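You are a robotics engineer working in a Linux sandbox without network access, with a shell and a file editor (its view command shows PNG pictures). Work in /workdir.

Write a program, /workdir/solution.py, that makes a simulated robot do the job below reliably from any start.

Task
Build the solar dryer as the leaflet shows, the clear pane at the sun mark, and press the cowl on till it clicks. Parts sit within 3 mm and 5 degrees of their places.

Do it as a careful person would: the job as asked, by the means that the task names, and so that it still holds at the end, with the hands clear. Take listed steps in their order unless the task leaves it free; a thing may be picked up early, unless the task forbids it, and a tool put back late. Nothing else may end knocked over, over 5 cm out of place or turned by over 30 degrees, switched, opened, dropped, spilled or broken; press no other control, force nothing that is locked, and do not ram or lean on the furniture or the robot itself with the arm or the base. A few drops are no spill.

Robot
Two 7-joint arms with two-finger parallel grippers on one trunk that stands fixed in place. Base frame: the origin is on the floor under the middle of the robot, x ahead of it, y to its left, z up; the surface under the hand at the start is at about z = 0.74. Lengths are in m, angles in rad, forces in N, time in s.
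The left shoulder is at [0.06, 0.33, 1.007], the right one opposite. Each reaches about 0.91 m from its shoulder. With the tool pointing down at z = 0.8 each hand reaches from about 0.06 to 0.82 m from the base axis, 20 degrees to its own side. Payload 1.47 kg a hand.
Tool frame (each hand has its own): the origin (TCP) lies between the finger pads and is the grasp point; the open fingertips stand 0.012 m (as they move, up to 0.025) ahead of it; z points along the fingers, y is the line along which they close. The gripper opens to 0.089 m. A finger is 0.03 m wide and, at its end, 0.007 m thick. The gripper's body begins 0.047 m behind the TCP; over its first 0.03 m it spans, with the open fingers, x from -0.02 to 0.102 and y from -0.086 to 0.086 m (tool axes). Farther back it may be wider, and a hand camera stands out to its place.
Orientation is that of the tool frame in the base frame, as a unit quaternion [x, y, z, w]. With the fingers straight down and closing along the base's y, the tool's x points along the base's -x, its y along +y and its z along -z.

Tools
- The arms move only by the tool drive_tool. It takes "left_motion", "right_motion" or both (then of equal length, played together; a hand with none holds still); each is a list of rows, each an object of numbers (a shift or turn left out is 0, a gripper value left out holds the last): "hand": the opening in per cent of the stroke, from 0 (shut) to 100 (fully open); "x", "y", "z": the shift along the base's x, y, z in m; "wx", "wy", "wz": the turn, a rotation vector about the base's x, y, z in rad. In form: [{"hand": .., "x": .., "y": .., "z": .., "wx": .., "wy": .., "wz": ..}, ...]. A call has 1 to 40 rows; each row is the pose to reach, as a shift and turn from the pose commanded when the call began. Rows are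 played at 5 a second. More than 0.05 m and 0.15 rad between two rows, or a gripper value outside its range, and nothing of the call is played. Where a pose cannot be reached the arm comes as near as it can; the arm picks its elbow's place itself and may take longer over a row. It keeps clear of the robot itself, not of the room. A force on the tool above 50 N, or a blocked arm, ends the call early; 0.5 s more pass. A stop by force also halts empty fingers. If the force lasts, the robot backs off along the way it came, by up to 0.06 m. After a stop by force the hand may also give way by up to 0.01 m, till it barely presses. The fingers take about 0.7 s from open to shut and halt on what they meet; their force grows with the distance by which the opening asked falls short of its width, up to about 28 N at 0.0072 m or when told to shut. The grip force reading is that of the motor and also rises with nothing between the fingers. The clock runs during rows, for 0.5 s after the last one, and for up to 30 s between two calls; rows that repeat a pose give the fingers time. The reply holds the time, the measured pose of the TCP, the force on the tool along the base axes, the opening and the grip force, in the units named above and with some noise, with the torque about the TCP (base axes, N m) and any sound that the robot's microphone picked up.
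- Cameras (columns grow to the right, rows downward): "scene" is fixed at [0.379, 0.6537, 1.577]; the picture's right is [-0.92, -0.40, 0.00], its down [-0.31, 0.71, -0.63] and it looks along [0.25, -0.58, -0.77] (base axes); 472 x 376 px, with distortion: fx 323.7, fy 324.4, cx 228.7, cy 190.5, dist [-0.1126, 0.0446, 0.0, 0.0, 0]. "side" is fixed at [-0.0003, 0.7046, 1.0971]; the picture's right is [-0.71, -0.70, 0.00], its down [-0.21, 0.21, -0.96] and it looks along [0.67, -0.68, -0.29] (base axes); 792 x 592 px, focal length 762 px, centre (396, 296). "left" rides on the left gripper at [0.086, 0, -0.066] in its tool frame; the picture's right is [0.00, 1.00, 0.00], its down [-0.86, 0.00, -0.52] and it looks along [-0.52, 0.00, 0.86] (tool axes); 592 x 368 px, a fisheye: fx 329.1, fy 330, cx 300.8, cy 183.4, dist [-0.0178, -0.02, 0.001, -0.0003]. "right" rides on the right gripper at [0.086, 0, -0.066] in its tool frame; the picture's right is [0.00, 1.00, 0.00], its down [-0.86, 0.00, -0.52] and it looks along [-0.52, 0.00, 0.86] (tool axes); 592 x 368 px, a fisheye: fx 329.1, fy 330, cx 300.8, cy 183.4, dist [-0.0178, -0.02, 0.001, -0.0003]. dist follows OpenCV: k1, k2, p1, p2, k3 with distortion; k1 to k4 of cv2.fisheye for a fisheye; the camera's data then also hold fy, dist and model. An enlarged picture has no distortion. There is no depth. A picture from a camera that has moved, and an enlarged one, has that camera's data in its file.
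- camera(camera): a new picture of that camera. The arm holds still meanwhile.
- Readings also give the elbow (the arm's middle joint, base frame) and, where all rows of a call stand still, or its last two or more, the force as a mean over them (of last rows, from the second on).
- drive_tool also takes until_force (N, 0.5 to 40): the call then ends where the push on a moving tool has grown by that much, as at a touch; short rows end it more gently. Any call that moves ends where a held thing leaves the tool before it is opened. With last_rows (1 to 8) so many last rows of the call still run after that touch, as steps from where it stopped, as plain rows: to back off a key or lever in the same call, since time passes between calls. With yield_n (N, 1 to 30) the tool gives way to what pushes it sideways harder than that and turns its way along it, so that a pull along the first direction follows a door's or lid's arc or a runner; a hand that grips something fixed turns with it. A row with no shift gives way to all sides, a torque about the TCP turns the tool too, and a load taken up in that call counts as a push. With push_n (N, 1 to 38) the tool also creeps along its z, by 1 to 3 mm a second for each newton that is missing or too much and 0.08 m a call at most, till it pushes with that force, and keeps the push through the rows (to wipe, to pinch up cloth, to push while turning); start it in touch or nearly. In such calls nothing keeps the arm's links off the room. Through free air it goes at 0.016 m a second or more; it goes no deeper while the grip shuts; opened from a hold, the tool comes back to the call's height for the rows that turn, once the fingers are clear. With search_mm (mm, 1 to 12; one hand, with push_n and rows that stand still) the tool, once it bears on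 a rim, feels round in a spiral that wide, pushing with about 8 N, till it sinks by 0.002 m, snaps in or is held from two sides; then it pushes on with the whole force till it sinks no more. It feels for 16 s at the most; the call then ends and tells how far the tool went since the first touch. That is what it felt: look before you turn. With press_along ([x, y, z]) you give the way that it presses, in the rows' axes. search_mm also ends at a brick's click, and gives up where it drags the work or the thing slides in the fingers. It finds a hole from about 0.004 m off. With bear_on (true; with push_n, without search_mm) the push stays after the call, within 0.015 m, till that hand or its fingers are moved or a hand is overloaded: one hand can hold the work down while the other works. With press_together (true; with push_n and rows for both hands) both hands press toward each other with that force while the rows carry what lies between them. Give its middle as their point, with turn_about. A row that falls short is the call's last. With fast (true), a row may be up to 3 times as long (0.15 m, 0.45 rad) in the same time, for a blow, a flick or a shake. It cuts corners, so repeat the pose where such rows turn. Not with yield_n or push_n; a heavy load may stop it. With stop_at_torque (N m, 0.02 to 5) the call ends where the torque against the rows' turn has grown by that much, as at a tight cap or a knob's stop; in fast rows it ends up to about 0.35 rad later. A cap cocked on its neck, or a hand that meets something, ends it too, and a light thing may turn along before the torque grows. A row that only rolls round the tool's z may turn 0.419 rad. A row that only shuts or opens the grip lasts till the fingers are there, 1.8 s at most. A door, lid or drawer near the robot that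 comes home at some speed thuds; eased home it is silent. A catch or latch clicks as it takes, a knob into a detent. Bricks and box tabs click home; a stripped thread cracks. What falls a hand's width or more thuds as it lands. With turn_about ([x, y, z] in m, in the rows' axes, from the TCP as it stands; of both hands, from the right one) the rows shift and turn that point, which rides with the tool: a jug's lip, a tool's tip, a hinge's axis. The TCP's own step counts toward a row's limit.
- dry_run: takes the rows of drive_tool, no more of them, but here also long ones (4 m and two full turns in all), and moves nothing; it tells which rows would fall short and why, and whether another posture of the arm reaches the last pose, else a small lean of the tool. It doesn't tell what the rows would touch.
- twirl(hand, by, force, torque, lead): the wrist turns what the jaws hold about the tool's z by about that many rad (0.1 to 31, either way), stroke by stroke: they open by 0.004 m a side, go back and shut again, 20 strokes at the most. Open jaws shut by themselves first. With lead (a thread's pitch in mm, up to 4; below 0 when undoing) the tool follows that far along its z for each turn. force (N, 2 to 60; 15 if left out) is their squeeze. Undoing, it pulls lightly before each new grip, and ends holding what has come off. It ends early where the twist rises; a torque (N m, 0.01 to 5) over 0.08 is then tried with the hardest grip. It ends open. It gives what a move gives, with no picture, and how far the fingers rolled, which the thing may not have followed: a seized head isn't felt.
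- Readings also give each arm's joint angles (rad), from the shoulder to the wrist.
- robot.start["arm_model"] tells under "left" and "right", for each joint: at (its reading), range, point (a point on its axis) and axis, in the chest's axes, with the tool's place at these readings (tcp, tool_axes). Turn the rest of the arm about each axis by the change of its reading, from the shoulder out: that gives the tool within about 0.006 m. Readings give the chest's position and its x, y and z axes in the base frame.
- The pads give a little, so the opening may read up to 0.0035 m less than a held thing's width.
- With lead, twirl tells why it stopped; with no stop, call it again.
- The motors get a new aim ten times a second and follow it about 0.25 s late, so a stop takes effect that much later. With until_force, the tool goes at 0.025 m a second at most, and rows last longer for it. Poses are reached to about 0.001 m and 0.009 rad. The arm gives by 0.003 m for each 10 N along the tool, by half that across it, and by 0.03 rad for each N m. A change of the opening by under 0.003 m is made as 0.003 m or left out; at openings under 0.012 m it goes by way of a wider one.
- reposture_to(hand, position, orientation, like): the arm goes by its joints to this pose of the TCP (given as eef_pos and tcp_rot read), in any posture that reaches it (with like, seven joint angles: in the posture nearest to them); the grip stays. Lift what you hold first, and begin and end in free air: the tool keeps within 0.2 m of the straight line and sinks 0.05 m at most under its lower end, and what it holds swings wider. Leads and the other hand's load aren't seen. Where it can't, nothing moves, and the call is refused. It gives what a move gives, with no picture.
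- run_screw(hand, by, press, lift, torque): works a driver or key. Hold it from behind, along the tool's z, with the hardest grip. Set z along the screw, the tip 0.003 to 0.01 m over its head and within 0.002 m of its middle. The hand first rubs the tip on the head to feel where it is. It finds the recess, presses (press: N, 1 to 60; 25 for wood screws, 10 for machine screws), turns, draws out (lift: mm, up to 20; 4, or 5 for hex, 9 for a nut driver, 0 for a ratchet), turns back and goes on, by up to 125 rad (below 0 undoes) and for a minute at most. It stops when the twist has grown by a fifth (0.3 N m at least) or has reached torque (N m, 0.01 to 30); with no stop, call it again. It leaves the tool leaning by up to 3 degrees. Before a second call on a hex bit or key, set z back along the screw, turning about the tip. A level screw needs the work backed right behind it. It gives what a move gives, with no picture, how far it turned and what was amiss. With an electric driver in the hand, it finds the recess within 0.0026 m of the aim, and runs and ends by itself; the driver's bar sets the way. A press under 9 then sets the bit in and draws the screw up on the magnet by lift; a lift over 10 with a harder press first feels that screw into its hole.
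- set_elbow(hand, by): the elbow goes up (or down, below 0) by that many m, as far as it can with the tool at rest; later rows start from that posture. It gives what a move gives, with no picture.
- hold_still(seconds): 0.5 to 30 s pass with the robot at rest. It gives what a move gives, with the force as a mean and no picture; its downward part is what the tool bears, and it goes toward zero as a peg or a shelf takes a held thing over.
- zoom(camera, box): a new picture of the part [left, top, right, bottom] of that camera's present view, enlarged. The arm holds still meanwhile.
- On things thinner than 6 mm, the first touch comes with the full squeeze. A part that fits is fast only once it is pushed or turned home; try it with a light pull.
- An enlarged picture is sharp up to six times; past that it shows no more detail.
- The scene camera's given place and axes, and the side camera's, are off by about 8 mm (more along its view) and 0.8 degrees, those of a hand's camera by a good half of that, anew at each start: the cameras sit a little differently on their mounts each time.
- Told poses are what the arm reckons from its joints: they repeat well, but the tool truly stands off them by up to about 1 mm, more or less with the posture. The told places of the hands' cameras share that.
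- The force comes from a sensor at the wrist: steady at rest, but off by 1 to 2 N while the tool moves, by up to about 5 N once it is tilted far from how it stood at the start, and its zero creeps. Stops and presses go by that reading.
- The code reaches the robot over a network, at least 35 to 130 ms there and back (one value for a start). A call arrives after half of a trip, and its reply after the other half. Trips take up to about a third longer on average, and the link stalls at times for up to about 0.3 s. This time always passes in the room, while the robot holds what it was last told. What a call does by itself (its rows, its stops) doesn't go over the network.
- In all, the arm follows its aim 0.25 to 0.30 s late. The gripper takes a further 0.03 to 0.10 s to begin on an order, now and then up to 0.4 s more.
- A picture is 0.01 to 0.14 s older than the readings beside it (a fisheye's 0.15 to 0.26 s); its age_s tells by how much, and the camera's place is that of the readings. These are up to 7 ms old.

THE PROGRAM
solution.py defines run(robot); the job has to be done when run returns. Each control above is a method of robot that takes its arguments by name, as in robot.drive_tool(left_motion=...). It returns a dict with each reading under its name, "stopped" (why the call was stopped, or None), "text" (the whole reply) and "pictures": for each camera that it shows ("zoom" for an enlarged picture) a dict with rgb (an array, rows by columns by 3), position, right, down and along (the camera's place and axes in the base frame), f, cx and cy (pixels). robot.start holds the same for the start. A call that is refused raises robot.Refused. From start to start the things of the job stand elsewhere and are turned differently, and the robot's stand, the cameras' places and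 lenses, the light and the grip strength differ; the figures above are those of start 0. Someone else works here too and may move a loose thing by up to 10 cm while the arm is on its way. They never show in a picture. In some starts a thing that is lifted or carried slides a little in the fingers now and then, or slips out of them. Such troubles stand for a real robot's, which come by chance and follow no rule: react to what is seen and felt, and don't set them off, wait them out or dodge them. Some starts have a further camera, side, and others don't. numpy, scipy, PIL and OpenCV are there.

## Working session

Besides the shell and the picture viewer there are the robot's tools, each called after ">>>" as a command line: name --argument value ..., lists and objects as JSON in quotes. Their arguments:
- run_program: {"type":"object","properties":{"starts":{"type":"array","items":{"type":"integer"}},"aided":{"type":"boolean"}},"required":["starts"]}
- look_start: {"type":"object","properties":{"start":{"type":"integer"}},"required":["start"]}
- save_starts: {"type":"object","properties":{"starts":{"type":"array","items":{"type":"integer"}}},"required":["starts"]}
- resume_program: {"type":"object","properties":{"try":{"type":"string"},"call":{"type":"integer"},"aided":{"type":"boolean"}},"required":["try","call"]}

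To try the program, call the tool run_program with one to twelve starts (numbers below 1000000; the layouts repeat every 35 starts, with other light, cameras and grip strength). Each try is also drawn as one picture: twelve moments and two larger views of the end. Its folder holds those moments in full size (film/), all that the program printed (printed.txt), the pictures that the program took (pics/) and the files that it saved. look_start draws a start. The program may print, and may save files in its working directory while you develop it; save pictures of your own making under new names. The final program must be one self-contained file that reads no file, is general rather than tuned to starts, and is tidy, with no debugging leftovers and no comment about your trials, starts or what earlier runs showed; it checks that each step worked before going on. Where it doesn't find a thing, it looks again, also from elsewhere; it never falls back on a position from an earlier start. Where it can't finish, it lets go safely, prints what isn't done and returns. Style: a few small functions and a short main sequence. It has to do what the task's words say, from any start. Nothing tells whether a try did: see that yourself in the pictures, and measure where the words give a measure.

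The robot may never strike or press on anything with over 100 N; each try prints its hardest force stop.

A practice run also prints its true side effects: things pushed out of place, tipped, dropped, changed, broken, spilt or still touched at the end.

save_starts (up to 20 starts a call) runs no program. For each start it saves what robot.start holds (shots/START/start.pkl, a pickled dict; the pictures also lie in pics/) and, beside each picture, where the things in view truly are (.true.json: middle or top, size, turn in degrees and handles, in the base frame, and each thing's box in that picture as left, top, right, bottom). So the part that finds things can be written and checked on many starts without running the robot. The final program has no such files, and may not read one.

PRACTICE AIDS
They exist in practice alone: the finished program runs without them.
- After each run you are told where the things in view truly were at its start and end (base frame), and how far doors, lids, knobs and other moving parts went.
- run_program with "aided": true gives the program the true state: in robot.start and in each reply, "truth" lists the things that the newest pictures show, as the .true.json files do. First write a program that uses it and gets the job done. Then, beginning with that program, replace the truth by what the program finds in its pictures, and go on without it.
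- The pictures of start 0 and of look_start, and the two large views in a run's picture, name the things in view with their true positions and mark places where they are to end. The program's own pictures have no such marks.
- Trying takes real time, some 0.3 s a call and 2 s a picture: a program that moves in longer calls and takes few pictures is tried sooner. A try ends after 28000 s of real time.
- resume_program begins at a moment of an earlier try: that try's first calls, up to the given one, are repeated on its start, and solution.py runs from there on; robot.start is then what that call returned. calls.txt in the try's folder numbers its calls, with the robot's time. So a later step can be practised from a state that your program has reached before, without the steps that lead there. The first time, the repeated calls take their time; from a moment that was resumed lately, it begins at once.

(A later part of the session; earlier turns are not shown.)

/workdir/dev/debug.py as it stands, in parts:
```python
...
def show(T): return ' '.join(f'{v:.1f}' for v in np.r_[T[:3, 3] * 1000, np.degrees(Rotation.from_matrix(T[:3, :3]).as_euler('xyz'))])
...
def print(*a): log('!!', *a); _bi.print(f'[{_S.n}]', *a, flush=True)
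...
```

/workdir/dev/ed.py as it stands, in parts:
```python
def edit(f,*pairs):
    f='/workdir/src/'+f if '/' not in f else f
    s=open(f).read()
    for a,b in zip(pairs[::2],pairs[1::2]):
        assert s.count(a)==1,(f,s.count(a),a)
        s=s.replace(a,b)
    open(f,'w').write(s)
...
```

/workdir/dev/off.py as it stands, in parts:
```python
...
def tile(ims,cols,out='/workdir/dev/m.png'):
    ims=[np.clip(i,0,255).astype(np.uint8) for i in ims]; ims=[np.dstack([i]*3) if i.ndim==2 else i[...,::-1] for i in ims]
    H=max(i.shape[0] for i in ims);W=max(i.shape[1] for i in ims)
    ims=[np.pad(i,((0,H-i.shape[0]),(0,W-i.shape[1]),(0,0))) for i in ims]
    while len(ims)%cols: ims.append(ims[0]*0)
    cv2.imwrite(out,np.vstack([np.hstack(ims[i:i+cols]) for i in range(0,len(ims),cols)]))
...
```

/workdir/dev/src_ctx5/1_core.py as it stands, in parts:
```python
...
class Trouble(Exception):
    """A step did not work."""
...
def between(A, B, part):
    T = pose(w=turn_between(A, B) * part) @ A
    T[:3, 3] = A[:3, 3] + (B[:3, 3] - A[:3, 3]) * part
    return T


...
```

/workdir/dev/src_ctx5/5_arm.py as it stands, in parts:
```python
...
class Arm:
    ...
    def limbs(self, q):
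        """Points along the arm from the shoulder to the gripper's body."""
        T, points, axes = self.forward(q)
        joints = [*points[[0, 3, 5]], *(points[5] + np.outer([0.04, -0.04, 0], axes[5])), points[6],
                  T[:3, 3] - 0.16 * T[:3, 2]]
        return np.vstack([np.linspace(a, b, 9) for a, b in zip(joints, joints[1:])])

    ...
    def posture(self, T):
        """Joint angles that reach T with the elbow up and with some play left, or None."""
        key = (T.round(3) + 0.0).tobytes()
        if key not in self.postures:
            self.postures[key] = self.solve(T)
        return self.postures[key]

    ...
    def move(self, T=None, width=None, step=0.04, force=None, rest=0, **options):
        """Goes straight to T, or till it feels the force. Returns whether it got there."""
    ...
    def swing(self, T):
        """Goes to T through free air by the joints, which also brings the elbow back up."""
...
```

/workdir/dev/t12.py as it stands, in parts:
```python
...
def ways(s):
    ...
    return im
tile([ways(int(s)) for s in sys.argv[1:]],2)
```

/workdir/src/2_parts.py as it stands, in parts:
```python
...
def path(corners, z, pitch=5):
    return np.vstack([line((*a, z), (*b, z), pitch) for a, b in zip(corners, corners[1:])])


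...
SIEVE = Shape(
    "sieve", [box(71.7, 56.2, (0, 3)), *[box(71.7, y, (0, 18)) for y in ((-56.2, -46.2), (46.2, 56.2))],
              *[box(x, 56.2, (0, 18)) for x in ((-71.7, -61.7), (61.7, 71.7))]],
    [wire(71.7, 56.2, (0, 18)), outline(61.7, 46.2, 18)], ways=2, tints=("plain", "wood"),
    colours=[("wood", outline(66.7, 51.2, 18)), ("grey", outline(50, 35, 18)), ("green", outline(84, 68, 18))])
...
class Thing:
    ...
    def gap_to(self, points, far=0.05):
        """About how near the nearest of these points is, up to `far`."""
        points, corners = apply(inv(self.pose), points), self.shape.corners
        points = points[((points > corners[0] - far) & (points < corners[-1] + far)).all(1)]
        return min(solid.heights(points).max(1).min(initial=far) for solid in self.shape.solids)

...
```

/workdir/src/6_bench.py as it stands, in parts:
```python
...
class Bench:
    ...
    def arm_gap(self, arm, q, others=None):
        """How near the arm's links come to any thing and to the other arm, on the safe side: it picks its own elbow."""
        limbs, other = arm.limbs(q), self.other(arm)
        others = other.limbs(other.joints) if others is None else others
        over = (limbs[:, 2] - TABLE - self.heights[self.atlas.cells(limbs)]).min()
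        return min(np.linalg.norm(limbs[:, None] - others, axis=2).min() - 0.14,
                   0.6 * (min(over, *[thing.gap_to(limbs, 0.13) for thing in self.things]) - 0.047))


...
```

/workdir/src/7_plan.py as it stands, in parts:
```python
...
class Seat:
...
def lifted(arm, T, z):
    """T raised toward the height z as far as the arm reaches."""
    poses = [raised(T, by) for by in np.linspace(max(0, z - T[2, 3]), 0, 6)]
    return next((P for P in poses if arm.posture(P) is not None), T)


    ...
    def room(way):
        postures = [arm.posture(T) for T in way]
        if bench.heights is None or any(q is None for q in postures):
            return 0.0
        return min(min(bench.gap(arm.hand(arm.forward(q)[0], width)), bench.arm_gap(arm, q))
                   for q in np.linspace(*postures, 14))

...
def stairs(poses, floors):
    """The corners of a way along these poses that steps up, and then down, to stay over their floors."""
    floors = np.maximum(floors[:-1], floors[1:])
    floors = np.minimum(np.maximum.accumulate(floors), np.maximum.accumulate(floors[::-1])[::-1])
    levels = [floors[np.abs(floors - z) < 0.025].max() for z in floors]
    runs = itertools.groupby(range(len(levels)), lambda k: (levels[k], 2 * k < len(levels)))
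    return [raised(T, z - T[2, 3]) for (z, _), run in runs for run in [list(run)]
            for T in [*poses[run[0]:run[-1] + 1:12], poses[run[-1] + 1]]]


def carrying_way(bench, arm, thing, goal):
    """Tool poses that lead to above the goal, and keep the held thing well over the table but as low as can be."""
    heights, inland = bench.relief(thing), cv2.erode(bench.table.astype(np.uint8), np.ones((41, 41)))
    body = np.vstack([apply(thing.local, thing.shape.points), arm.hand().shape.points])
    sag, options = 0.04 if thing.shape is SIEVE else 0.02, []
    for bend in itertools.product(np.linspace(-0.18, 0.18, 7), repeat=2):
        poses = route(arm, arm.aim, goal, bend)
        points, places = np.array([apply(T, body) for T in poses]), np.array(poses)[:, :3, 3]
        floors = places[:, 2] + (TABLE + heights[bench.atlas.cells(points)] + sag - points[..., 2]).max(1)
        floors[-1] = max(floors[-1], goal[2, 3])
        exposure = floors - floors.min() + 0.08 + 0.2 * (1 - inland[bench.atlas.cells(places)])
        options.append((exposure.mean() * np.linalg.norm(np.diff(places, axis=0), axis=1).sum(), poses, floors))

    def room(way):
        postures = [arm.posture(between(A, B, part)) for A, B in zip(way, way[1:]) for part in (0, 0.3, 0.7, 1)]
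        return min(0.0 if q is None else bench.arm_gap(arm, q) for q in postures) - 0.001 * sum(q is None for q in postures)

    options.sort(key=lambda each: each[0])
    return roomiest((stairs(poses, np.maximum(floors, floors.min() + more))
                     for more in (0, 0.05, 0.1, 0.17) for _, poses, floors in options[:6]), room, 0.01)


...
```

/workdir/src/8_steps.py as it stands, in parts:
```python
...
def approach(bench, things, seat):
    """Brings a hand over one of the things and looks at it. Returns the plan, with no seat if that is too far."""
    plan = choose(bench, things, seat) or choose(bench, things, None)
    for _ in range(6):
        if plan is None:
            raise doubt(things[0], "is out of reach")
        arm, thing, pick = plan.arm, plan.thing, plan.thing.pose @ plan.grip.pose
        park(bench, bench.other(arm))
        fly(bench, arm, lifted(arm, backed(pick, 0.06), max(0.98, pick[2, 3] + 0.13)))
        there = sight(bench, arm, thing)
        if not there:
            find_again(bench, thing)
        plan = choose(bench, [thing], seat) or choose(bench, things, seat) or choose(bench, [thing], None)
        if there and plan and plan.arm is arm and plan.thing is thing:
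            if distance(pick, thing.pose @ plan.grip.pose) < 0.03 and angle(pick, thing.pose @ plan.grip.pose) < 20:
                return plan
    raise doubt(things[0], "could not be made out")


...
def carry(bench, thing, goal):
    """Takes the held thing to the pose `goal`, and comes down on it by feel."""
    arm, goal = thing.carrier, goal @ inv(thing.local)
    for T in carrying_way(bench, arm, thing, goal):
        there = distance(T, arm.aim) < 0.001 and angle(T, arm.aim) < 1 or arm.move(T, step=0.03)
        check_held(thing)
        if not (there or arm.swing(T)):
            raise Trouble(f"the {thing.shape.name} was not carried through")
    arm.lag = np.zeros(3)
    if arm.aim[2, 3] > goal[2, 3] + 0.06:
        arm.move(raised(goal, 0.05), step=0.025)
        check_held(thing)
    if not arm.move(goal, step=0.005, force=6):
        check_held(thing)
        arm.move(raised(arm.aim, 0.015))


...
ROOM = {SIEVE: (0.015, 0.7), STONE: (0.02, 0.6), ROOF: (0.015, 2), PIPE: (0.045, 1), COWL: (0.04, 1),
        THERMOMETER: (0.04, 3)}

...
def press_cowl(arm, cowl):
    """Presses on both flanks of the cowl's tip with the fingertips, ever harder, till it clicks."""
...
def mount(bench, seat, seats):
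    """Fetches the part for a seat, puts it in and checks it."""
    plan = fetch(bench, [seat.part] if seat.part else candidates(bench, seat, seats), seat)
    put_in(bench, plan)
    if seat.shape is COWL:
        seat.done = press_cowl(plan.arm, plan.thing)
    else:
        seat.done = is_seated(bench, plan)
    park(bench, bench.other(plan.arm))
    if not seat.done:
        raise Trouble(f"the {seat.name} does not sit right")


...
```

View /workdir/dev/m.png

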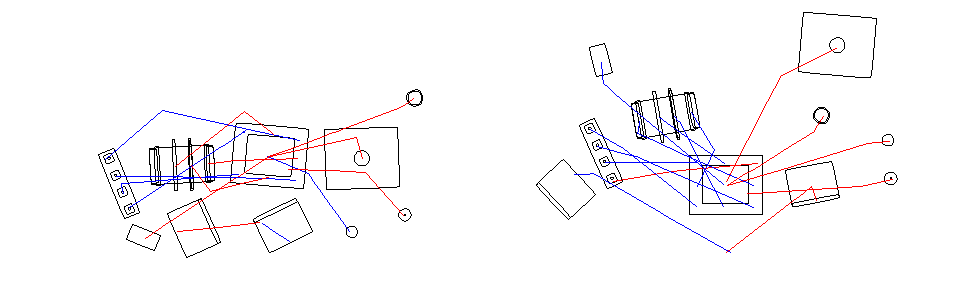

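```bash
cd /workdir && cat > /tmp/dbg.py <<'E'
src=open('/workdir/dev/t12.py').read().replace("tile([ways","""_r=roomiest
def roomiest(ws,room,enough):
    def rm(w):
        x=room(w); L.append(f'{x*1000:.0f}'); return x
    L=[]; w=_r(ws,rm,enough)
    if len(L)>1: print('     rooms',*L)
    return w
tile([ways""")
exec(src)
E
python /tmp/dbg.py 5
```

```text
     rooms 6 -2 3 -13 -13 -4 -6 -2 22
stone              l 39@87 26@87 24@87 24@146 286@162 24@162 24@146 95@87 unreach 0 1.2s
post               r 160@46 47@46 233@64 unreach 0 0.3s
post               l 112@42 28@42 112@42 28@42 unreach 0 0.3s
post               l 91@59 30@59 97@59 291@64 unreach 0 0.3s
post               l 116@42 283@42 unreach 0 0.3s
right runner wall  l 27@44 11@44 45@44 114@162 227@194 unreach 0 0.3s
left runner wall   l 115@64 16@77 31@77 92@194 unreach 0 0.3s
black panel        l 15@46 106@182 30@182 91@194 unreach 0 0.3s
lower sieve        r 38@40 6@40 46@40 23@88 255@214 unreach 0 0.3s
upper sieve        l 34@58 23@58 216@58 48@121 216@214 unreach 0 0.4s
clear pane         l 19@64 2@64 44@64 44@73 200@194 unreach 0 0.3s
     rooms -26 -25 -28 -18 -1 -26 -19 -22 -21 -19 -4 -26 -31 -30 -23 -21 -10 -28 -25 -27 -18 -14 -9 -23
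roof               r 138@20 46@20 90@20 271@194 unreach 0 0.9s
     rooms -13 -13 -13 -13 -13 -13 -13 -13 -13 -13 -13 -13 -6 -6 -5 -6 -5 -11 18
pipe               r 42@208 24@208 280@208 164@208 unreach 0 1.0s
cowl               r 44@20 7@20 112@20 22@160 89@194 22@233 67@258 unreach 0 0.3s
     rooms -31 -28 -31 -29 -28 -30 -28 -27 -27 -27 -27 -27 -6 -1 0 1 -8 -3 16
thermometer        r 82@190 20@190 272@190 45@190 23@243 unreach 0 1.2s
```

```bash
cd /workdir && python - <<'E'
import sys; sys.path.insert(0,'dev')
from ed import *
edit('6_bench.py','''        return min(np.linalg.norm(limbs[:, None] - others, axis=2).min() - 0.14,
                   0.6 * (min(over, *[thing.gap_to(limbs, 0.13) for thing in self.things]) - 0.047))''','''        gaps = [thing.gap_to(limbs, 0.13) for thing in self.things if thing.carrier is not arm]
        return min(np.linalg.norm(limbs[:, None] - others, axis=2).min() - 0.14, 0.6 * (min(over, *gaps) - 0.047))''')
edit('7_plan.py','''    levels = [floors[np.abs(floors - z) < 0.025].max() for z in floors]
''','''    levels = floors.copy()
    for z in sorted(floors, reverse=True):
        levels[(levels <= z) & (levels > z - 0.045) & (z in levels)] = z
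''')
E
python /tmp/dbg.py 5 2
```

```text
stone              l 4@46 3@46 25@46 25@115 295@162 49@162 49@115 74@46 unreach 0 0.4s
post               r 160@64 279@64 unreach 0 0.3s
post               l 112@42 28@42 112@42 28@42 unreach 0 0.3s
post               l 91@64 30@64 291@64 97@64 unreach 0 0.3s
post               l 116@42 283@42 unreach 0 0.3s
right runner wall  l 27@44 11@44 45@44 273@194 68@194 unreach 0 0.4s
left runner wall   l 131@77 31@77 92@194 unreach 0 0.3s
black panel        l 15@46 106@194 121@194 unreach 0 0.2s
lower sieve        r 38@40 6@40 46@40 23@88 255@214 unreach 0 0.3s
upper sieve        l 34@58 23@58 216@58 48@121 216@214 unreach 0 0.4s
clear pane         l 19@73 2@73 89@73 200@194 unreach 0 0.3s
     rooms -15 -13 -17 -18 -1 -7 -15 -13 -17 -17 -1 -7 -17 -14 -17 -17 -6 -7 -14 -14 -14 -14 -6 -8
roof               r 138@20 46@20 90@20 271@194 unreach 0 0.9s
pipe               r 42@42 24@42 257@42 23@136 164@208 unreach 0 0.4s
cowl               r 44@20 7@20 112@20 112@194 89@258 unreach 0 0.3s
thermometer        r 82@48 20@48 227@48 23@137 68@188 23@243 unreach 0 0.3s
     rooms -26 -22 11
stone              l 24@46 24@105 290@192 73@192 24@105 48@46 35@46 23@46 unreach 0 0.5s
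post               l 24@114 263@162 24@114 119@42 60@42 30@42 unreach 0 0.4s
post               l 191@63 32@63 92@63 15@63 unreach 0 0.3s
post               l 34@64 17@64 286@64 143@64 unreach 0 0.3s
post               l 139@42 266@42 unreach 0 0.2s
right runner wall  l 94@44 39@44 22@44 267@194 89@194 unreach 0 0.4s
left runner wall   l 82@79 16@147 66@194 unreach 0 0.3s
black panel        l 19@65 173@194 119@194 unreach 0 0.3s
lower sieve        r 61@70 61@202 20@70 95@70 unreach 0 0.3s
upper sieve        l 116@62 118@62 78@202 unreach 0 0.3s
clear pane         r 48@42 69@42 207@194 unreach 0 0.3s
roof               r 55@20 259@194 unreach 0 0.2s
pipe               r 35@37 15@37 214@37 24@134 167@208 unreach 0 0.4s
cowl               r 151@20 76@20 110@20 55@74 92@188 74@258 unreach 0 0.4s
     rooms -6 -5 -4 -4 -4 -5 -5 -5 -4 -4 -3 -4 -4 -4 50
thermometer        r 23@144 16@144 282@144 188@194 unreach 0 1.1s
```

```bash
cd /workdir && cat > /tmp/dbg2.py <<'E'
src=open('/workdir/dev/t12.py').read().replace("low=[","""
            if s.name=='roof':
                for A,B in zip(w,w[1:]):
                    for part in (0,.3,.7,1):
                        T=between(A,B,part); q=arm.posture(T); print(show(T), None if q is None else (np.degrees(q).round(), round(b.arm_gap(arm,q),3)))
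            low=[""")
exec(src)
E
python /tmp/dbg2.py 5 | grep -B24 roof | cut -c1-150
```

```text
[ 902.78 -379.28  796.73  180.    -42.    -20.  ] (array([ -2.,  73.,   0.,  47., -31.,  23.,  43.]), np.float64(0.05))
[ 884.52 -341.99  796.73  180.    -42.      0.81] None
[ 860.18 -292.27  796.73  180.    -42.     28.56] (array([  1.,  61.,   0.,  65.,  51.,  23., -70.]), np.float64(0.05))
[ 841.93 -254.98  796.73  180.    -42.     49.37] (array([ -0.,  62.,   0.,  60.,  52.,  40., -86.]), np.float64(0.05))
[ 841.93 -254.98  796.73 -180.    -42.     49.38] (array([ -0.,  62.,   0.,  60.,  52.,  40., -86.]), np.float64(0.05))
[ 835.84 -242.55  796.73  180.    -42.     56.31] (array([ -1.,  64.,   0.,  57.,  51.,  46., -90.]), np.float64(0.05))
[ 827.73 -225.98  796.73  180.    -42.     65.56] (array([ -1.,  68.,   0.,  49.,  49.,  55., -93.]), np.float64(0.05))
[ 821.64 -213.55  796.73  180.    -42.     72.5 ] (array([ -1.,  72.,   0.,  41.,  46.,  62., -95.]), np.float64(0.05))
[ 821.64 -213.55  796.73  180.    -42.     72.5 ] (array([ -1.,  72.,   0.,  41.,  46.,  62., -95.]), np.float64(0.05))
[ 821.64 -213.55  796.73  180.    -42.     72.5 ] (array([ -1.,  72.,   0.,  41.,  46.,  62., -95.]), np.float64(0.05))
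[ 821.64 -213.55  796.73  180.    -42.     72.5 ] (array([ -1.,  72.,   0.,  41.,  46.,  62., -95.]), np.float64(0.05))
[ 821.64 -213.55  796.73  180.    -42.     72.5 ] (array([ -1.,  72.,   0.,  41.,  46.,  62., -95.]), np.float64(0.05))
[ 821.64 -213.55  796.73  180.    -42.     72.5 ] (array([ -1.,  72.,   0.,  41.,  46.,  62., -95.]), np.float64(0.05))
[ 797.56 -201.12  796.73  180.    -42.     79.44] (array([  -1.,   69.,    0.,   46.,   46.,   65., -101.]), np.float64(0.05))
[ 765.44 -184.54  796.73  180.    -42.     88.69] (array([  -0.,   66.,    0.,   51.,   45.,   70., -108.]), np.float64(0.05))
[ 741.36 -172.11  796.73  180.    -42.     95.63] (array([   1.,   64.,    0.,   54.,   44.,   73., -112.]), np.float64(0.05))
[ 741.36 -172.11  796.73  180.    -42.     95.63] (array([   1.,   64.,    0.,   54.,   44.,   73., -112.]), np.float64(0.05))
[ 741.36 -172.11  848.93  180.    -42.     95.63] (array([   0.,   59.,    0.,   54.,   43.,   76., -109.]), np.float64(0.05))
[ 741.36 -172.11  918.53  180.    -42.     95.63] (array([   0.,   56.,    0.,   49.,   42.,   83., -104.]), np.float64(0.05))
[ 741.36 -172.11  970.73  180.    -42.     95.63] (array([ -0.,  56.,   0.,  41.,  42.,  89., -99.]), np.float64(0.05))
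[ 741.36 -172.11  970.73  180.    -42.     95.63] (array([ -0.,  56.,   0.,  41.,  42.,  89., -99.]), np.float64(0.05))
[ 669.1  -134.82  970.73  180.    -42.    116.44] (array([   3.,   51.,    0.,   48.,   38.,   98., -113.]), np.float64(0.05))
[572.76 -85.1  970.73 180.   -42.   144.19] (array([  12.,   45.,    0.,   56.,   31.,  108., -130.]), np.float64(0.05))
[500.51 -47.81 970.73 180.   -42.   165.  ] (array([  21.,   41.,    0.,   62.,   25.,  111., -142.]), np.float64(0.05))
roof               r 138@20 46@20 90@20 271@194 unreach 0 0.9s
```

```bash
cd /workdir && python - <<'E'
import sys; sys.path.insert(0,'dev')
from ed import *
edit('8_steps.py','''        if not (there or arm.swing(T)):
            raise Trouble(f"the {thing.shape.name} was not carried through")
''','''        if not there:
            arm.move(lifted(arm, arm.aim, 1.12), step=0.03)
            if not arm.swing(lifted(arm, goal, 1.12)):
                raise Trouble(f"the {thing.shape.name} was not carried through")
            break
''','THERMOMETER: (0.04, 3)}','THERMOMETER: (0.04, 6)}',
'seat.done = press_cowl(plan.arm, plan.thing)','seat.done = any(press_cowl(plan.arm, plan.thing) for _ in range(2))')
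edit('7_plan.py','0.04 if thing.shape is SIEVE else 0.02, []','0.04 if thing.shape is SIEVE else 0.028, []')
E
dev/build.sh; python dev/t5.py 0 0 1 2 3 4 5 6 7 8 9 10 11 12 13 14 15 16 17 18 19 | cut -c1-200
```

```text
2072 solution.py
0 shift sieve 19cm 0.25 base [ 681.  -62. -177.] -> [490. -45. -90.] ('r', np.float64(0.25)) (2s)
1 base [549. -58. -91.] -> [549. -58. -91.] ('l', np.float64(0.15)) (0s)
2 base [ 629. -103.  -82.] -> [ 505.  -90. -100.] ('r', np.float64(0.17)) (1s)
3 shift sieve 7cm 0.15 shift sieve 2cm 0.26 base [565.  15.   2.] -> [490.  30. -90.] ('l', np.float64(0.25)) (4s)
4 base [557.  -1. -85.] -> [557.  -1. -85.] ('l', np.float64(0.15)) (0s)
5 shift sieve 36cm 0.42 base [ 689. -140.   81.] -> [490. -45. -90.] ('r', np.float64(0.38)) (3s)
6 shift sieve 9cm 0.16 shift sieve 30cm 0.27 base [696. -42. -91.] -> [505. -15. -90.] ('r', np.float64(0.26)) (5s)
7 base [ 578. -117.  -95.] -> [ 578. -117.  -95.] ('r', np.float64(0.15)) (1s)
8 shift stone 31cm 0.22 shift thermometer 12cm 0.16 base [647. -99. -90.] -> [505. -60. -90.] ('r', np.float64(0.15)) (11s)
9 shift sieve 43cm 0.4 shift sieve 41cm 0.34 base [ 692. -139.  -94.] -> [ 490. -105.  -90.] ('r', np.float64(0.16)) (12s)
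10 base [422. -55.  84.] -> [580. -45. -80.] ('r', np.float64(0.35)) (2s)
11 shift sieve 48cm 0.29 shift sieve 46cm 0.3 base [ 629. -104.  -97.] -> [505. -90. -90.] ('r', np.float64(0.16)) (8s)
12 base [645.   0. -90.] -> [505. -15. -90.] ('l', np.float64(0.15)) (0s)
13 base [617.  -5. -90.] -> [617.  -5. -90.] ('l', np.float64(0.15)) (1s)
14 base [657. -10. -85.] -> [505. -15. -90.] ('r', np.float64(0.16)) (0s)
15 shift sieve 31cm 0.39 base [608. -51. -88.] -> [505. -45. -90.] ('l', np.float64(0.15)) (2s)
16 shift sieve 36cm 0.36 base [ 485. -159. -178.] -> [460. -60. -90.] ('r', np.float64(0.27)) (4s)
17 base [705.  -7. -92.] -> [505.  15. -90.] ('r', np.float64(1.31)) (0s)
18 shift sieve 24cm 0.37 base [689. -58. -80.] -> [ 505. -105.  -90.] ('r', np.float64(0.17)) (3s)
19 shift sieve 16cm 0.38 base [663.   4. -88.] -> [505.   0. -90.] ('l', np.float64(0.17)) (2s)
```

```bash
cd /workdir && python dev/t5.py 1 8 13 9 11 | cut -c1-400
```

```text
8 shift stone 31cm 0.22 shift thermometer 12cm 0.16 base [647. -99. -90.] -> [505. -60. -90.] ('r', np.float64(0.15)) sto:r0.2 pos:l1.2 pos:l0.7 pos:l0.2 pos:l0.4 rig:l0.2 lef:l0.2 bla:l0.5 low:r1.2 upp:r0.3 cle:l1.0 roo:r0.2 pip:r0.3 cow:r0.2 the:r0.5 (22s)
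13 base [617.  -5. -90.] -> [617.  -5. -90.] ('l', np.float64(0.15)) sto:l0.4 pos:l0.9 pos:l0.4 pos:l0.2 pos:l0.3 rig:l0.5 lef:l0.5 bla:l1.7 low:r1.1 upp:r0.3 cle:l1.0 roo:r0.2 pip:r0.2 cow:r0.2 the:r0.3 (13s)
9 shift sieve 43cm 0.4 shift sieve 41cm 0.34 base [ 692. -139.  -94.] -> [ 490. -105.  -90.] ('r', np.float64(0.16)) sto:r0.3 pos:l0.9 pos:l0.7 pos:l0.2 pos:l0.3 rig:l0.3 lef:l0.2 bla:l0.5 low:r1.4 upp:l0.4 cle:l1.0 roo:r0.4 pip:r0.2 cow:r0.2 the:r0.8 (22s)
11 shift sieve 48cm 0.29 shift sieve 46cm 0.3 base [ 629. -104.  -97.] -> [505. -90. -90.] ('r', np.float64(0.16)) sto:l0.5 pos:l0.9 pos:l0.4 pos:l0.2 pos:l0.3 rig:l0.4 lef:r0.9 bla:l0.6 low:l1.3 upp:r0.4 cle:l1.0 roo:r0.2 pip:r0.2 cow:r0.2 the:r0.4 (18s)
```

View /workdir/dev/m.png

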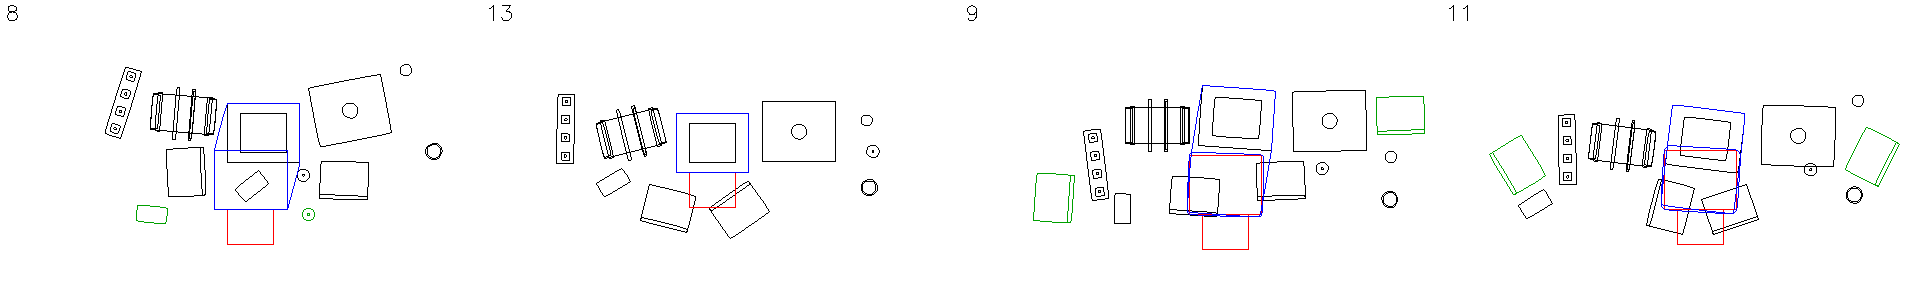

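>>> run_program --starts '[4,13,14,15,16,17,18,19]' --aided true

```text
start 4: the program ran to its end; ended at 959 s after 546 calls; force stops 0; side effects: none; picture: runs/021_start4/film.png
truly, at the start (base frame, m): dryer base middle [0.557, -0.001, 0.753], turned -85.0 degrees; heat stone middle [0.52, 0.364, 0.751], turned -85.0 degrees; grooved post middle [0.607, 0.43, 0.829], turned -78.0 degrees; grooved post middle [0.66, 0.441, 0.829], turned 102.0 degrees; grooved post middle [0.714, 0.453, 0.829], turned 12.0 degrees; grooved post middle [0.768, 0.465, 0.829], turned -78.0 degrees; runner wall middle [0.73, 0.335, 0.813], turned 173.0 degrees; runner wall middle [0.711, 0.165, 0.813], turned -7.0 degrees; black panel middle [0.723, 0.273, 0.814], turned -7.0 degrees; clear pane middle [0.718, 0.225, 0.814], turned -7.0 degrees; drying sieve middle [0.461, 0.213, 0.749], turned 90.0 degrees; drying sieve middle [0.493, -0.218, 0.749], turned -93.0 degrees; dryer roof middle [0.675, -0.247, 0.753], turned -89.0 degrees; chimney pipe middle [0.834, -0.426, 0.775], turned 96.0 degrees; stem thermometer middle [0.654, -0.416, 0.761], turned 68.0 degrees; chimney cowl middle [0.741, -0.506, 0.76], turned -67.0 degrees
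truly, at the end (base frame, m): dryer base middle [0.557, -0.001, 0.753], turned -85.0 degrees; heat stone middle [0.557, -0.001, 0.773], turned -85.0 degrees; grooved post middle [0.614, 0.09, 0.831], turned -175.0 degrees; grooved post middle [0.629, -0.079, 0.831], turned 95.0 degrees; grooved post middle [0.5, -0.091, 0.831], turned 5.0 degrees; grooved post middle [0.485, 0.078, 0.831], turned -85.0 degrees; runner wall middle [0.564, -0.075, 0.83], turned -175.0 degrees; runner wall middle [0.551, 0.074, 0.83], turned 5.0 degrees; black panel middle [0.622, 0.005, 0.83], turned -85.0 degrees; clear pane middle [0.493, -0.006, 0.83], turned -85.0 degrees; drying sieve middle [0.557, 0.0, 0.815], turned 96.0 degrees; drying sieve middle [0.558, -0.001, 0.859], turned -85.0 degrees; dryer roof middle [0.558, 0.001, 0.915], turned -85.0 degrees; chimney pipe middle [0.558, 0.001, 0.944], turned 91.0 degrees; stem thermometer middle [0.534, -0.061, 0.901], turned -85.0 degrees; chimney cowl middle [0.558, 0.001, 0.989], turned -71.0 degrees
[544] The solar dryer is built.

start 13: the program ran to its end; ended at 1131 s after 646 calls; force stops 0; side effects: none; picture: runs/021_start13/film.png
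truly, at the start (base frame, m): dryer base middle [0.617, -0.005, 0.753], turned -90.0 degrees; heat stone middle [0.497, 0.296, 0.751], turned -59.0 degrees; grooved post middle [0.577, 0.442, 0.829], turned -91.0 degrees; grooved post middle [0.632, 0.441, 0.829], turned 89.0 degrees; grooved post middle [0.687, 0.44, 0.829], turned -1.0 degrees; grooved post middle [0.742, 0.438, 0.829], turned -91.0 degrees; runner wall middle [0.626, 0.325, 0.813], turned -166.0 degrees; runner wall middle [0.668, 0.159, 0.813], turned 14.0 degrees; black panel middle [0.641, 0.263, 0.814], turned 14.0 degrees; clear pane middle [0.653, 0.217, 0.814], turned 14.0 degrees; drying sieve middle [0.418, 0.129, 0.749], turned -104.0 degrees; drying sieve middle [0.414, -0.086, 0.749], turned 125.0 degrees; dryer roof middle [0.651, -0.267, 0.753], turned -90.0 degrees; chimney pipe middle [0.685, -0.472, 0.775], turned -15.0 degrees; stem thermometer middle [0.591, -0.491, 0.761], turned -48.0 degrees; chimney cowl middle [0.481, -0.479, 0.76], turned -136.0 degrees
truly, at the end (base frame, m): dryer base middle [0.504, -0.015, 0.753], turned -90.0 degrees; heat stone middle [0.504, -0.015, 0.773], turned -90.0 degrees; grooved post middle [0.439, -0.101, 0.831], turned 0.0 degrees; grooved post middle [0.569, 0.069, 0.831], turned 180.0 degrees; grooved post middle [0.57, -0.101, 0.831], turned 90.0 degrees; grooved post middle [0.439, 0.07, 0.831], turned -90.0 degrees; runner wall middle [0.505, -0.09, 0.83], turned 180.0 degrees; runner wall middle [0.504, 0.059, 0.83], turned 0.0 degrees; black panel middle [0.569, -0.016, 0.83], turned -90.0 degrees; clear pane middle [0.439, -0.016, 0.83], turned -90.0 degrees; drying sieve middle [0.504, -0.016, 0.859], turned 90.0 degrees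; drying sieve middle [0.504, -0.015, 0.815], turned -90.0 degrees; dryer roof middle [0.505, -0.016, 0.915], turned -90.0 degrees; chimney pipe middle [0.506, -0.015, 0.944], turned -25.0 degrees; stem thermometer middle [0.476, -0.075, 0.901], turned -138.0 degrees; chimney cowl middle [0.506, -0.015, 0.989], turned -126.0 degrees
[89] Trying again: the base was not gripped.
[643] The solar dryer is built.

start 14: the program ran to its end; ended at 1066 s after 603 calls; force stops 0; side effects: none; picture: runs/021_start14/film.png
truly, at the start (base frame, m): dryer base middle [0.657, -0.01, 0.753], turned -85.0 degrees; heat stone middle [0.481, 0.464, 0.751], turned 156.0 degrees; grooved post middle [0.589, 0.428, 0.829], turned -100.0 degrees; grooved post middle [0.643, 0.418, 0.829], turned 80.0 degrees; grooved post middle [0.697, 0.408, 0.829], turned -10.0 degrees; grooved post middle [0.751, 0.399, 0.829], turned -100.0 degrees; runner wall middle [0.62, 0.323, 0.813], turned -167.0 degrees; runner wall middle [0.659, 0.157, 0.813], turned 13.0 degrees; black panel middle [0.634, 0.262, 0.814], turned 13.0 degrees; clear pane middle [0.645, 0.215, 0.814], turned 13.0 degrees; drying sieve middle [0.471, 0.212, 0.749], turned -98.0 degrees; drying sieve middle [0.46, -0.236, 0.749], turned -94.0 degrees; dryer roof middle [0.66, -0.255, 0.753], turned -90.0 degrees; chimney pipe middle [0.765, -0.412, 0.775], turned -135.0 degrees; stem thermometer middle [0.918, -0.245, 0.761], turned -160.0 degrees; chimney cowl middle [0.55, -0.457, 0.76], turned 79.0 degrees
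truly, at the end (base frame, m): dryer base middle [0.506, -0.015, 0.753], turned -90.0 degrees; heat stone middle [0.505, -0.016, 0.773], turned 90.0 degrees; grooved post middle [0.441, 0.07, 0.831], turned -91.0 degrees; grooved post middle [0.441, -0.1, 0.831], turned 0.0 degrees; grooved post middle [0.571, 0.069, 0.831], turned 180.0 degrees; grooved post middle [0.571, -0.1, 0.831], turned 90.0 degrees; runner wall middle [0.506, -0.09, 0.83], turned 180.0 degrees; runner wall middle [0.507, 0.059, 0.83], turned 0.0 degrees; black panel middle [0.571, -0.016, 0.83], turned -90.0 degrees; clear pane middle [0.441, -0.016, 0.83], turned -90.0 degrees; drying sieve middle [0.507, -0.015, 0.859], turned -90.0 degrees; drying sieve middle [0.507, -0.016, 0.815], turned -90.0 degrees; dryer roof middle [0.507, -0.016, 0.915], turned -90.0 degrees; chimney pipe middle [0.507, -0.016, 0.944], turned -124.0 degrees; stem thermometer middle [0.477, -0.076, 0.901], turned -90.0 degrees; chimney cowl middle [0.507, -0.016, 0.989], turned 89.0 degrees
[72] Trying again: the stone has moved.
[601] The solar dryer is built.

start 15: the program ran to its end; ended at 1041 s after 609 calls; force stops 0; side effects: none; picture: runs/021_start15/film.png
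truly, at the start (base frame, m): dryer base middle [0.608, -0.051, 0.753], turned -88.0 degrees; heat stone middle [0.376, 0.401, 0.751], turned -155.0 degrees; grooved post middle [0.492, 0.372, 0.829], turned -73.0 degrees; grooved post middle [0.545, 0.388, 0.829], turned 107.0 degrees; grooved post middle [0.597, 0.405, 0.829], turned 17.0 degrees; grooved post middle [0.65, 0.421, 0.829], turned -73.0 degrees; runner wall middle [0.605, 0.281, 0.813], turned 170.0 degrees; runner wall middle [0.577, 0.113, 0.813], turned -10.0 degrees; black panel middle [0.595, 0.219, 0.814], turned -10.0 degrees; clear pane middle [0.587, 0.172, 0.814], turned -10.0 degrees; drying sieve middle [0.408, 0.146, 0.749], turned -4.0 degrees; drying sieve middle [0.418, -0.2, 0.749], turned -179.0 degrees; dryer roof middle [0.601, -0.297, 0.753], turned -89.0 degrees; chimney pipe middle [0.769, -0.299, 0.775], turned 47.0 degrees; stem thermometer middle [0.646, -0.473, 0.761], turned -37.0 degrees; chimney cowl middle [0.455, -0.327, 0.76], turned -52.0 degrees
truly, at the end (base frame, m): dryer base middle [0.505, -0.045, 0.753], turned -90.0 degrees; heat stone middle [0.505, -0.045, 0.773], turned 90.0 degrees; grooved post middle [0.44, 0.04, 0.831], turned -90.0 degrees; grooved post middle [0.57, 0.04, 0.831], turned 180.0 degrees; grooved post middle [0.44, -0.13, 0.831], turned 0.0 degrees; grooved post middle [0.57, -0.13, 0.831], turned 90.0 degrees; runner wall middle [0.505, -0.12, 0.83], turned -180.0 degrees; runner wall middle [0.505, 0.03, 0.83], turned 0.0 degrees; black panel middle [0.57, -0.044, 0.83], turned -90.0 degrees; clear pane middle [0.441, -0.045, 0.83], turned -90.0 degrees; drying sieve middle [0.505, -0.044, 0.815], turned 90.0 degrees; drying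 sieve middle [0.505, -0.045, 0.859], turned 90.0 degrees; dryer roof middle [0.506, -0.044, 0.915], turned -90.0 degrees; chimney pipe middle [0.506, -0.043, 0.944], turned 57.0 degrees; stem thermometer middle [0.476, -0.103, 0.901], turned -127.0 degrees; chimney cowl middle [0.506, -0.043, 0.989], turned -43.0 degrees
[606] The solar dryer is built.

start 16: the program ran to its end; ended at 1077 s after 639 calls; force stops 0; side effects: none; picture: runs/021_start16/film.png
truly, at the start (base frame, m): dryer base middle [0.485, -0.159, 0.753], turned -178.0 degrees; heat stone middle [0.408, 0.278, 0.751], turned -91.0 degrees; grooved post middle [0.608, 0.295, 0.829], turned -107.0 degrees; grooved post middle [0.661, 0.279, 0.829], turned 73.0 degrees; grooved post middle [0.713, 0.263, 0.829], turned -17.0 degrees; grooved post middle [0.766, 0.247, 0.829], turned -107.0 degrees; runner wall middle [0.669, 0.173, 0.813], turned 177.0 degrees; runner wall middle [0.659, 0.002, 0.813], turned -3.0 degrees; black panel middle [0.665, 0.11, 0.814], turned -3.0 degrees; clear pane middle [0.663, 0.062, 0.814], turned -3.0 degrees; drying sieve middle [0.463, 0.055, 0.749], turned -122.0 degrees; drying sieve middle [0.423, -0.356, 0.749], turned -102.0 degrees; dryer roof middle [0.61, -0.405, 0.753], turned -90.0 degrees; chimney pipe middle [0.453, -0.602, 0.775], turned 127.0 degrees; stem thermometer middle [0.372, -0.526, 0.761], turned -54.0 degrees; chimney cowl middle [0.621, -0.573, 0.76], turned 74.0 degrees
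truly, at the end (base frame, m): dryer base middle [0.459, -0.061, 0.753], turned -90.0 degrees; heat stone middle [0.458, -0.061, 0.773], turned -90.0 degrees; grooved post middle [0.524, -0.146, 0.831], turned 90.0 degrees; grooved post middle [0.524, 0.025, 0.831], turned 180.0 degrees; grooved post middle [0.394, -0.146, 0.831], turned 1.0 degrees; grooved post middle [0.394, 0.024, 0.831], turned -90.0 degrees; runner wall middle [0.459, -0.136, 0.83], turned -180.0 degrees; runner wall middle [0.458, 0.014, 0.83], turned 0.0 degrees; black panel middle [0.523, -0.06, 0.83], turned -90.0 degrees; clear pane middle [0.393, -0.06, 0.83], turned -90.0 degrees; drying sieve middle [0.459, -0.061, 0.815], turned 90.0 degrees; drying sieve middle [0.459, -0.061, 0.859], turned -90.0 degrees; dryer roof middle [0.459, -0.059, 0.915], turned -90.0 degrees; chimney pipe middle [0.459, -0.059, 0.944], turned 117.0 degrees; stem thermometer middle [0.429, -0.12, 0.901], turned -90.0 degrees; chimney cowl middle [0.459, -0.059, 0.989], turned 64.0 degrees
[636] The solar dryer is built.

start 17: the program ran to its end; ended at 1383 s after 720 calls; force stops 0; side effects: none; picture: runs/021_start17/film.png
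truly, at the start (base frame, m): dryer base middle [0.705, -0.007, 0.753], turned -92.0 degrees; heat stone middle [0.475, 0.389, 0.751], turned -157.0 degrees; grooved post middle [0.59, 0.45, 0.829], turned -94.0 degrees; grooved post middle [0.645, 0.446, 0.829], turned 86.0 degrees; grooved post middle [0.7, 0.443, 0.829], turned -4.0 degrees; grooved post middle [0.754, 0.439, 0.829], turned -94.0 degrees; runner wall middle [0.766, 0.326, 0.813], turned 167.0 degrees; runner wall middle [0.728, 0.159, 0.813], turned -13.0 degrees; black panel middle [0.752, 0.264, 0.814], turned -13.0 degrees; clear pane middle [0.741, 0.217, 0.814], turned -13.0 degrees; drying sieve middle [0.547, 0.244, 0.749], turned -151.0 degrees; drying sieve middle [0.503, -0.203, 0.749], turned -98.0 degrees; dryer roof middle [0.706, -0.263, 0.753], turned -86.0 degrees; chimney pipe middle [0.611, -0.504, 0.775], turned -68.0 degrees; stem thermometer middle [0.88, -0.381, 0.761], turned 33.0 degrees; chimney cowl middle [0.714, -0.483, 0.76], turned -112.0 degrees
truly, at the end (base frame, m): dryer base middle [0.52, 0.016, 0.753], turned -90.0 degrees; heat stone middle [0.521, 0.015, 0.773], turned 90.0 degrees; grooved post middle [0.586, 0.1, 0.831], turned -180.0 degrees; grooved post middle [0.586, -0.07, 0.831], turned 90.0 degrees; grooved post middle [0.456, -0.069, 0.831], turned 0.0 degrees; grooved post middle [0.456, 0.101, 0.831], turned -91.0 degrees; runner wall middle [0.521, -0.059, 0.83], turned 180.0 degrees; runner wall middle [0.521, 0.09, 0.83], turned 0.0 degrees; black panel middle [0.585, 0.015, 0.83], turned -90.0 degrees; clear pane middle [0.455, 0.017, 0.83], turned -90.0 degrees; drying sieve middle [0.521, 0.015, 0.859], turned -90.0 degrees; drying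 sieve middle [0.52, 0.015, 0.815], turned -90.0 degrees; dryer roof middle [0.521, 0.016, 0.915], turned -90.0 degrees; chimney pipe middle [0.521, 0.016, 0.944], turned -58.0 degrees; stem thermometer middle [0.853, -0.44, 0.759], turned -95.0 degrees; chimney cowl middle [0.521, 0.016, 0.989], turned -103.0 degrees
[575] Trying again: the hands did not meet.
[613] Trying again: the thermometer is out of reach.
[636] Trying again: the thermometer is out of reach.
[669] Trying again: the thermometer was not gripped.
[696] Trying again: the thermometer is out of reach.
[719] Stopped: the thermometer is out of reach. Not done: thermometer.

start 18: the program ran to its end; ended at 1058 s after 598 calls; force stops 0; side effects: none; picture: runs/021_start18/film.png
truly, at the start (base frame, m): dryer base middle [0.689, -0.058, 0.753], turned -80.0 degrees; heat stone middle [0.489, 0.307, 0.751], turned -31.0 degrees; grooved post middle [0.635, 0.357, 0.829], turned -87.0 degrees; grooved post middle [0.69, 0.36, 0.829], turned 93.0 degrees; grooved post middle [0.745, 0.362, 0.829], turned 3.0 degrees; grooved post middle [0.8, 0.365, 0.829], turned -87.0 degrees; runner wall middle [0.658, 0.291, 0.813], turned 177.0 degrees; runner wall middle [0.65, 0.12, 0.813], turned -3.0 degrees; black panel middle [0.655, 0.228, 0.814], turned -3.0 degrees; clear pane middle [0.653, 0.18, 0.814], turned -3.0 degrees; drying sieve middle [0.467, 0.111, 0.749], turned -101.0 degrees; drying sieve middle [0.492, -0.199, 0.749], turned -75.0 degrees; dryer roof middle [0.707, -0.371, 0.753], turned 12.0 degrees; chimney pipe middle [0.721, -0.567, 0.775], turned -90.0 degrees; stem thermometer middle [0.456, -0.325, 0.761], turned 171.0 degrees; chimney cowl middle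 [0.481, -0.549, 0.76], turned -127.0 degrees
truly, at the end (base frame, m): dryer base middle [0.505, -0.105, 0.753], turned -90.0 degrees; heat stone middle [0.506, -0.106, 0.773], turned -90.0 degrees; grooved post middle [0.57, -0.191, 0.831], turned 90.0 degrees; grooved post middle [0.571, -0.021, 0.831], turned -180.0 degrees; grooved post middle [0.44, -0.19, 0.831], turned 0.0 degrees; grooved post middle [0.441, -0.02, 0.831], turned -91.0 degrees; runner wall middle [0.506, -0.18, 0.83], turned 179.0 degrees; runner wall middle [0.506, -0.03, 0.83], turned 0.0 degrees; black panel middle [0.571, -0.106, 0.83], turned -90.0 degrees; clear pane middle [0.44, -0.104, 0.83], turned -90.0 degrees; drying sieve middle [0.506, -0.106, 0.815], turned -91.0 degrees; drying sieve middle [0.506, -0.106, 0.859], turned -90.0 degrees; dryer roof middle [0.506, -0.104, 0.915], turned -91.0 degrees; chimney pipe middle [0.506, -0.104, 0.944], turned -80.0 degrees; stem thermometer middle [0.475, -0.164, 0.901], turned -90.0 degrees; chimney cowl middle [0.506, -0.104, 0.989], turned -117.0 degrees
[596] The solar dryer is built.

start 19: the program ran to its end; ended at 1881 s after 1008 calls; force stops 0; side effects: none; picture: runs/021_start19/film.png
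truly, at the start (base frame, m): dryer base middle [0.663, 0.004, 0.753], turned -88.0 degrees; heat stone middle [0.598, 0.511, 0.751], turned 172.0 degrees; grooved post middle [0.583, 0.409, 0.829], turned -95.0 degrees; grooved post middle [0.638, 0.404, 0.829], turned 85.0 degrees; grooved post middle [0.693, 0.399, 0.829], turned -5.0 degrees; grooved post middle [0.747, 0.394, 0.829], turned -95.0 degrees; runner wall middle [0.705, 0.331, 0.813], turned 175.0 degrees; runner wall middle [0.689, 0.16, 0.813], turned -5.0 degrees; black panel middle [0.699, 0.268, 0.814], turned -5.0 degrees; clear pane middle [0.695, 0.22, 0.814], turned -5.0 degrees; drying sieve middle [0.488, 0.06, 0.749], turned 96.0 degrees; drying sieve middle [0.522, -0.208, 0.749], turned -99.0 degrees; dryer roof middle [0.726, -0.242, 0.753], turned -88.0 degrees; chimney pipe middle [0.674, -0.459, 0.775], turned 95.0 degrees; stem thermometer middle [0.472, -0.335, 0.761], turned -51.0 degrees; chimney cowl middle [0.824, -0.465, 0.76], turned 60.0 degrees
truly, at the end (base frame, m): dryer base middle [0.519, 0.0, 0.753], turned -90.0 degrees; heat stone middle [0.519, 0.0, 0.773], turned 90.0 degrees; grooved post middle [0.455, -0.084, 0.831], turned 0.0 degrees; grooved post middle [0.585, 0.086, 0.831], turned -180.0 degrees; grooved post middle [0.585, -0.084, 0.831], turned 90.0 degrees; grooved post middle [0.455, 0.086, 0.831], turned -90.0 degrees; runner wall middle [0.519, -0.074, 0.83], turned -180.0 degrees; runner wall middle [0.52, 0.075, 0.83], turned 0.0 degrees; black panel middle [0.585, 0.001, 0.83], turned -90.0 degrees; clear pane middle [0.454, 0.001, 0.83], turned -90.0 degrees; drying sieve middle [0.52, 0.001, 0.859], turned 90.0 degrees; drying sieve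 middle [0.52, 0.0, 0.815], turned -91.0 degrees; dryer roof middle [0.521, 0.002, 0.915], turned -90.0 degrees; chimney pipe middle [0.52, 0.002, 0.944], turned 85.0 degrees; stem thermometer middle [0.436, -0.21, 0.76], turned -113.0 degrees; chimney cowl middle [0.52, 0.002, 0.989], turned 50.0 degrees
[386] Trying again: the dryer is not where it was.
[423] Trying again: the dryer is not where it was.
[460] Trying again: the dryer is not where it was.
[497] Trying again: the dryer is not where it was.
[534] Trying again: the dryer is not where it was.
[779] Trying again: the dryer is not where it was.
[825] Trying again: the thermometer is out of reach.
[850] Trying again: the thermometer is out of reach.
[894] Trying again: the thermometer has moved.
[932] Trying again: the dryer is not where it was.
[992] Stopped: the hands did not meet. Not done: thermometer.
```

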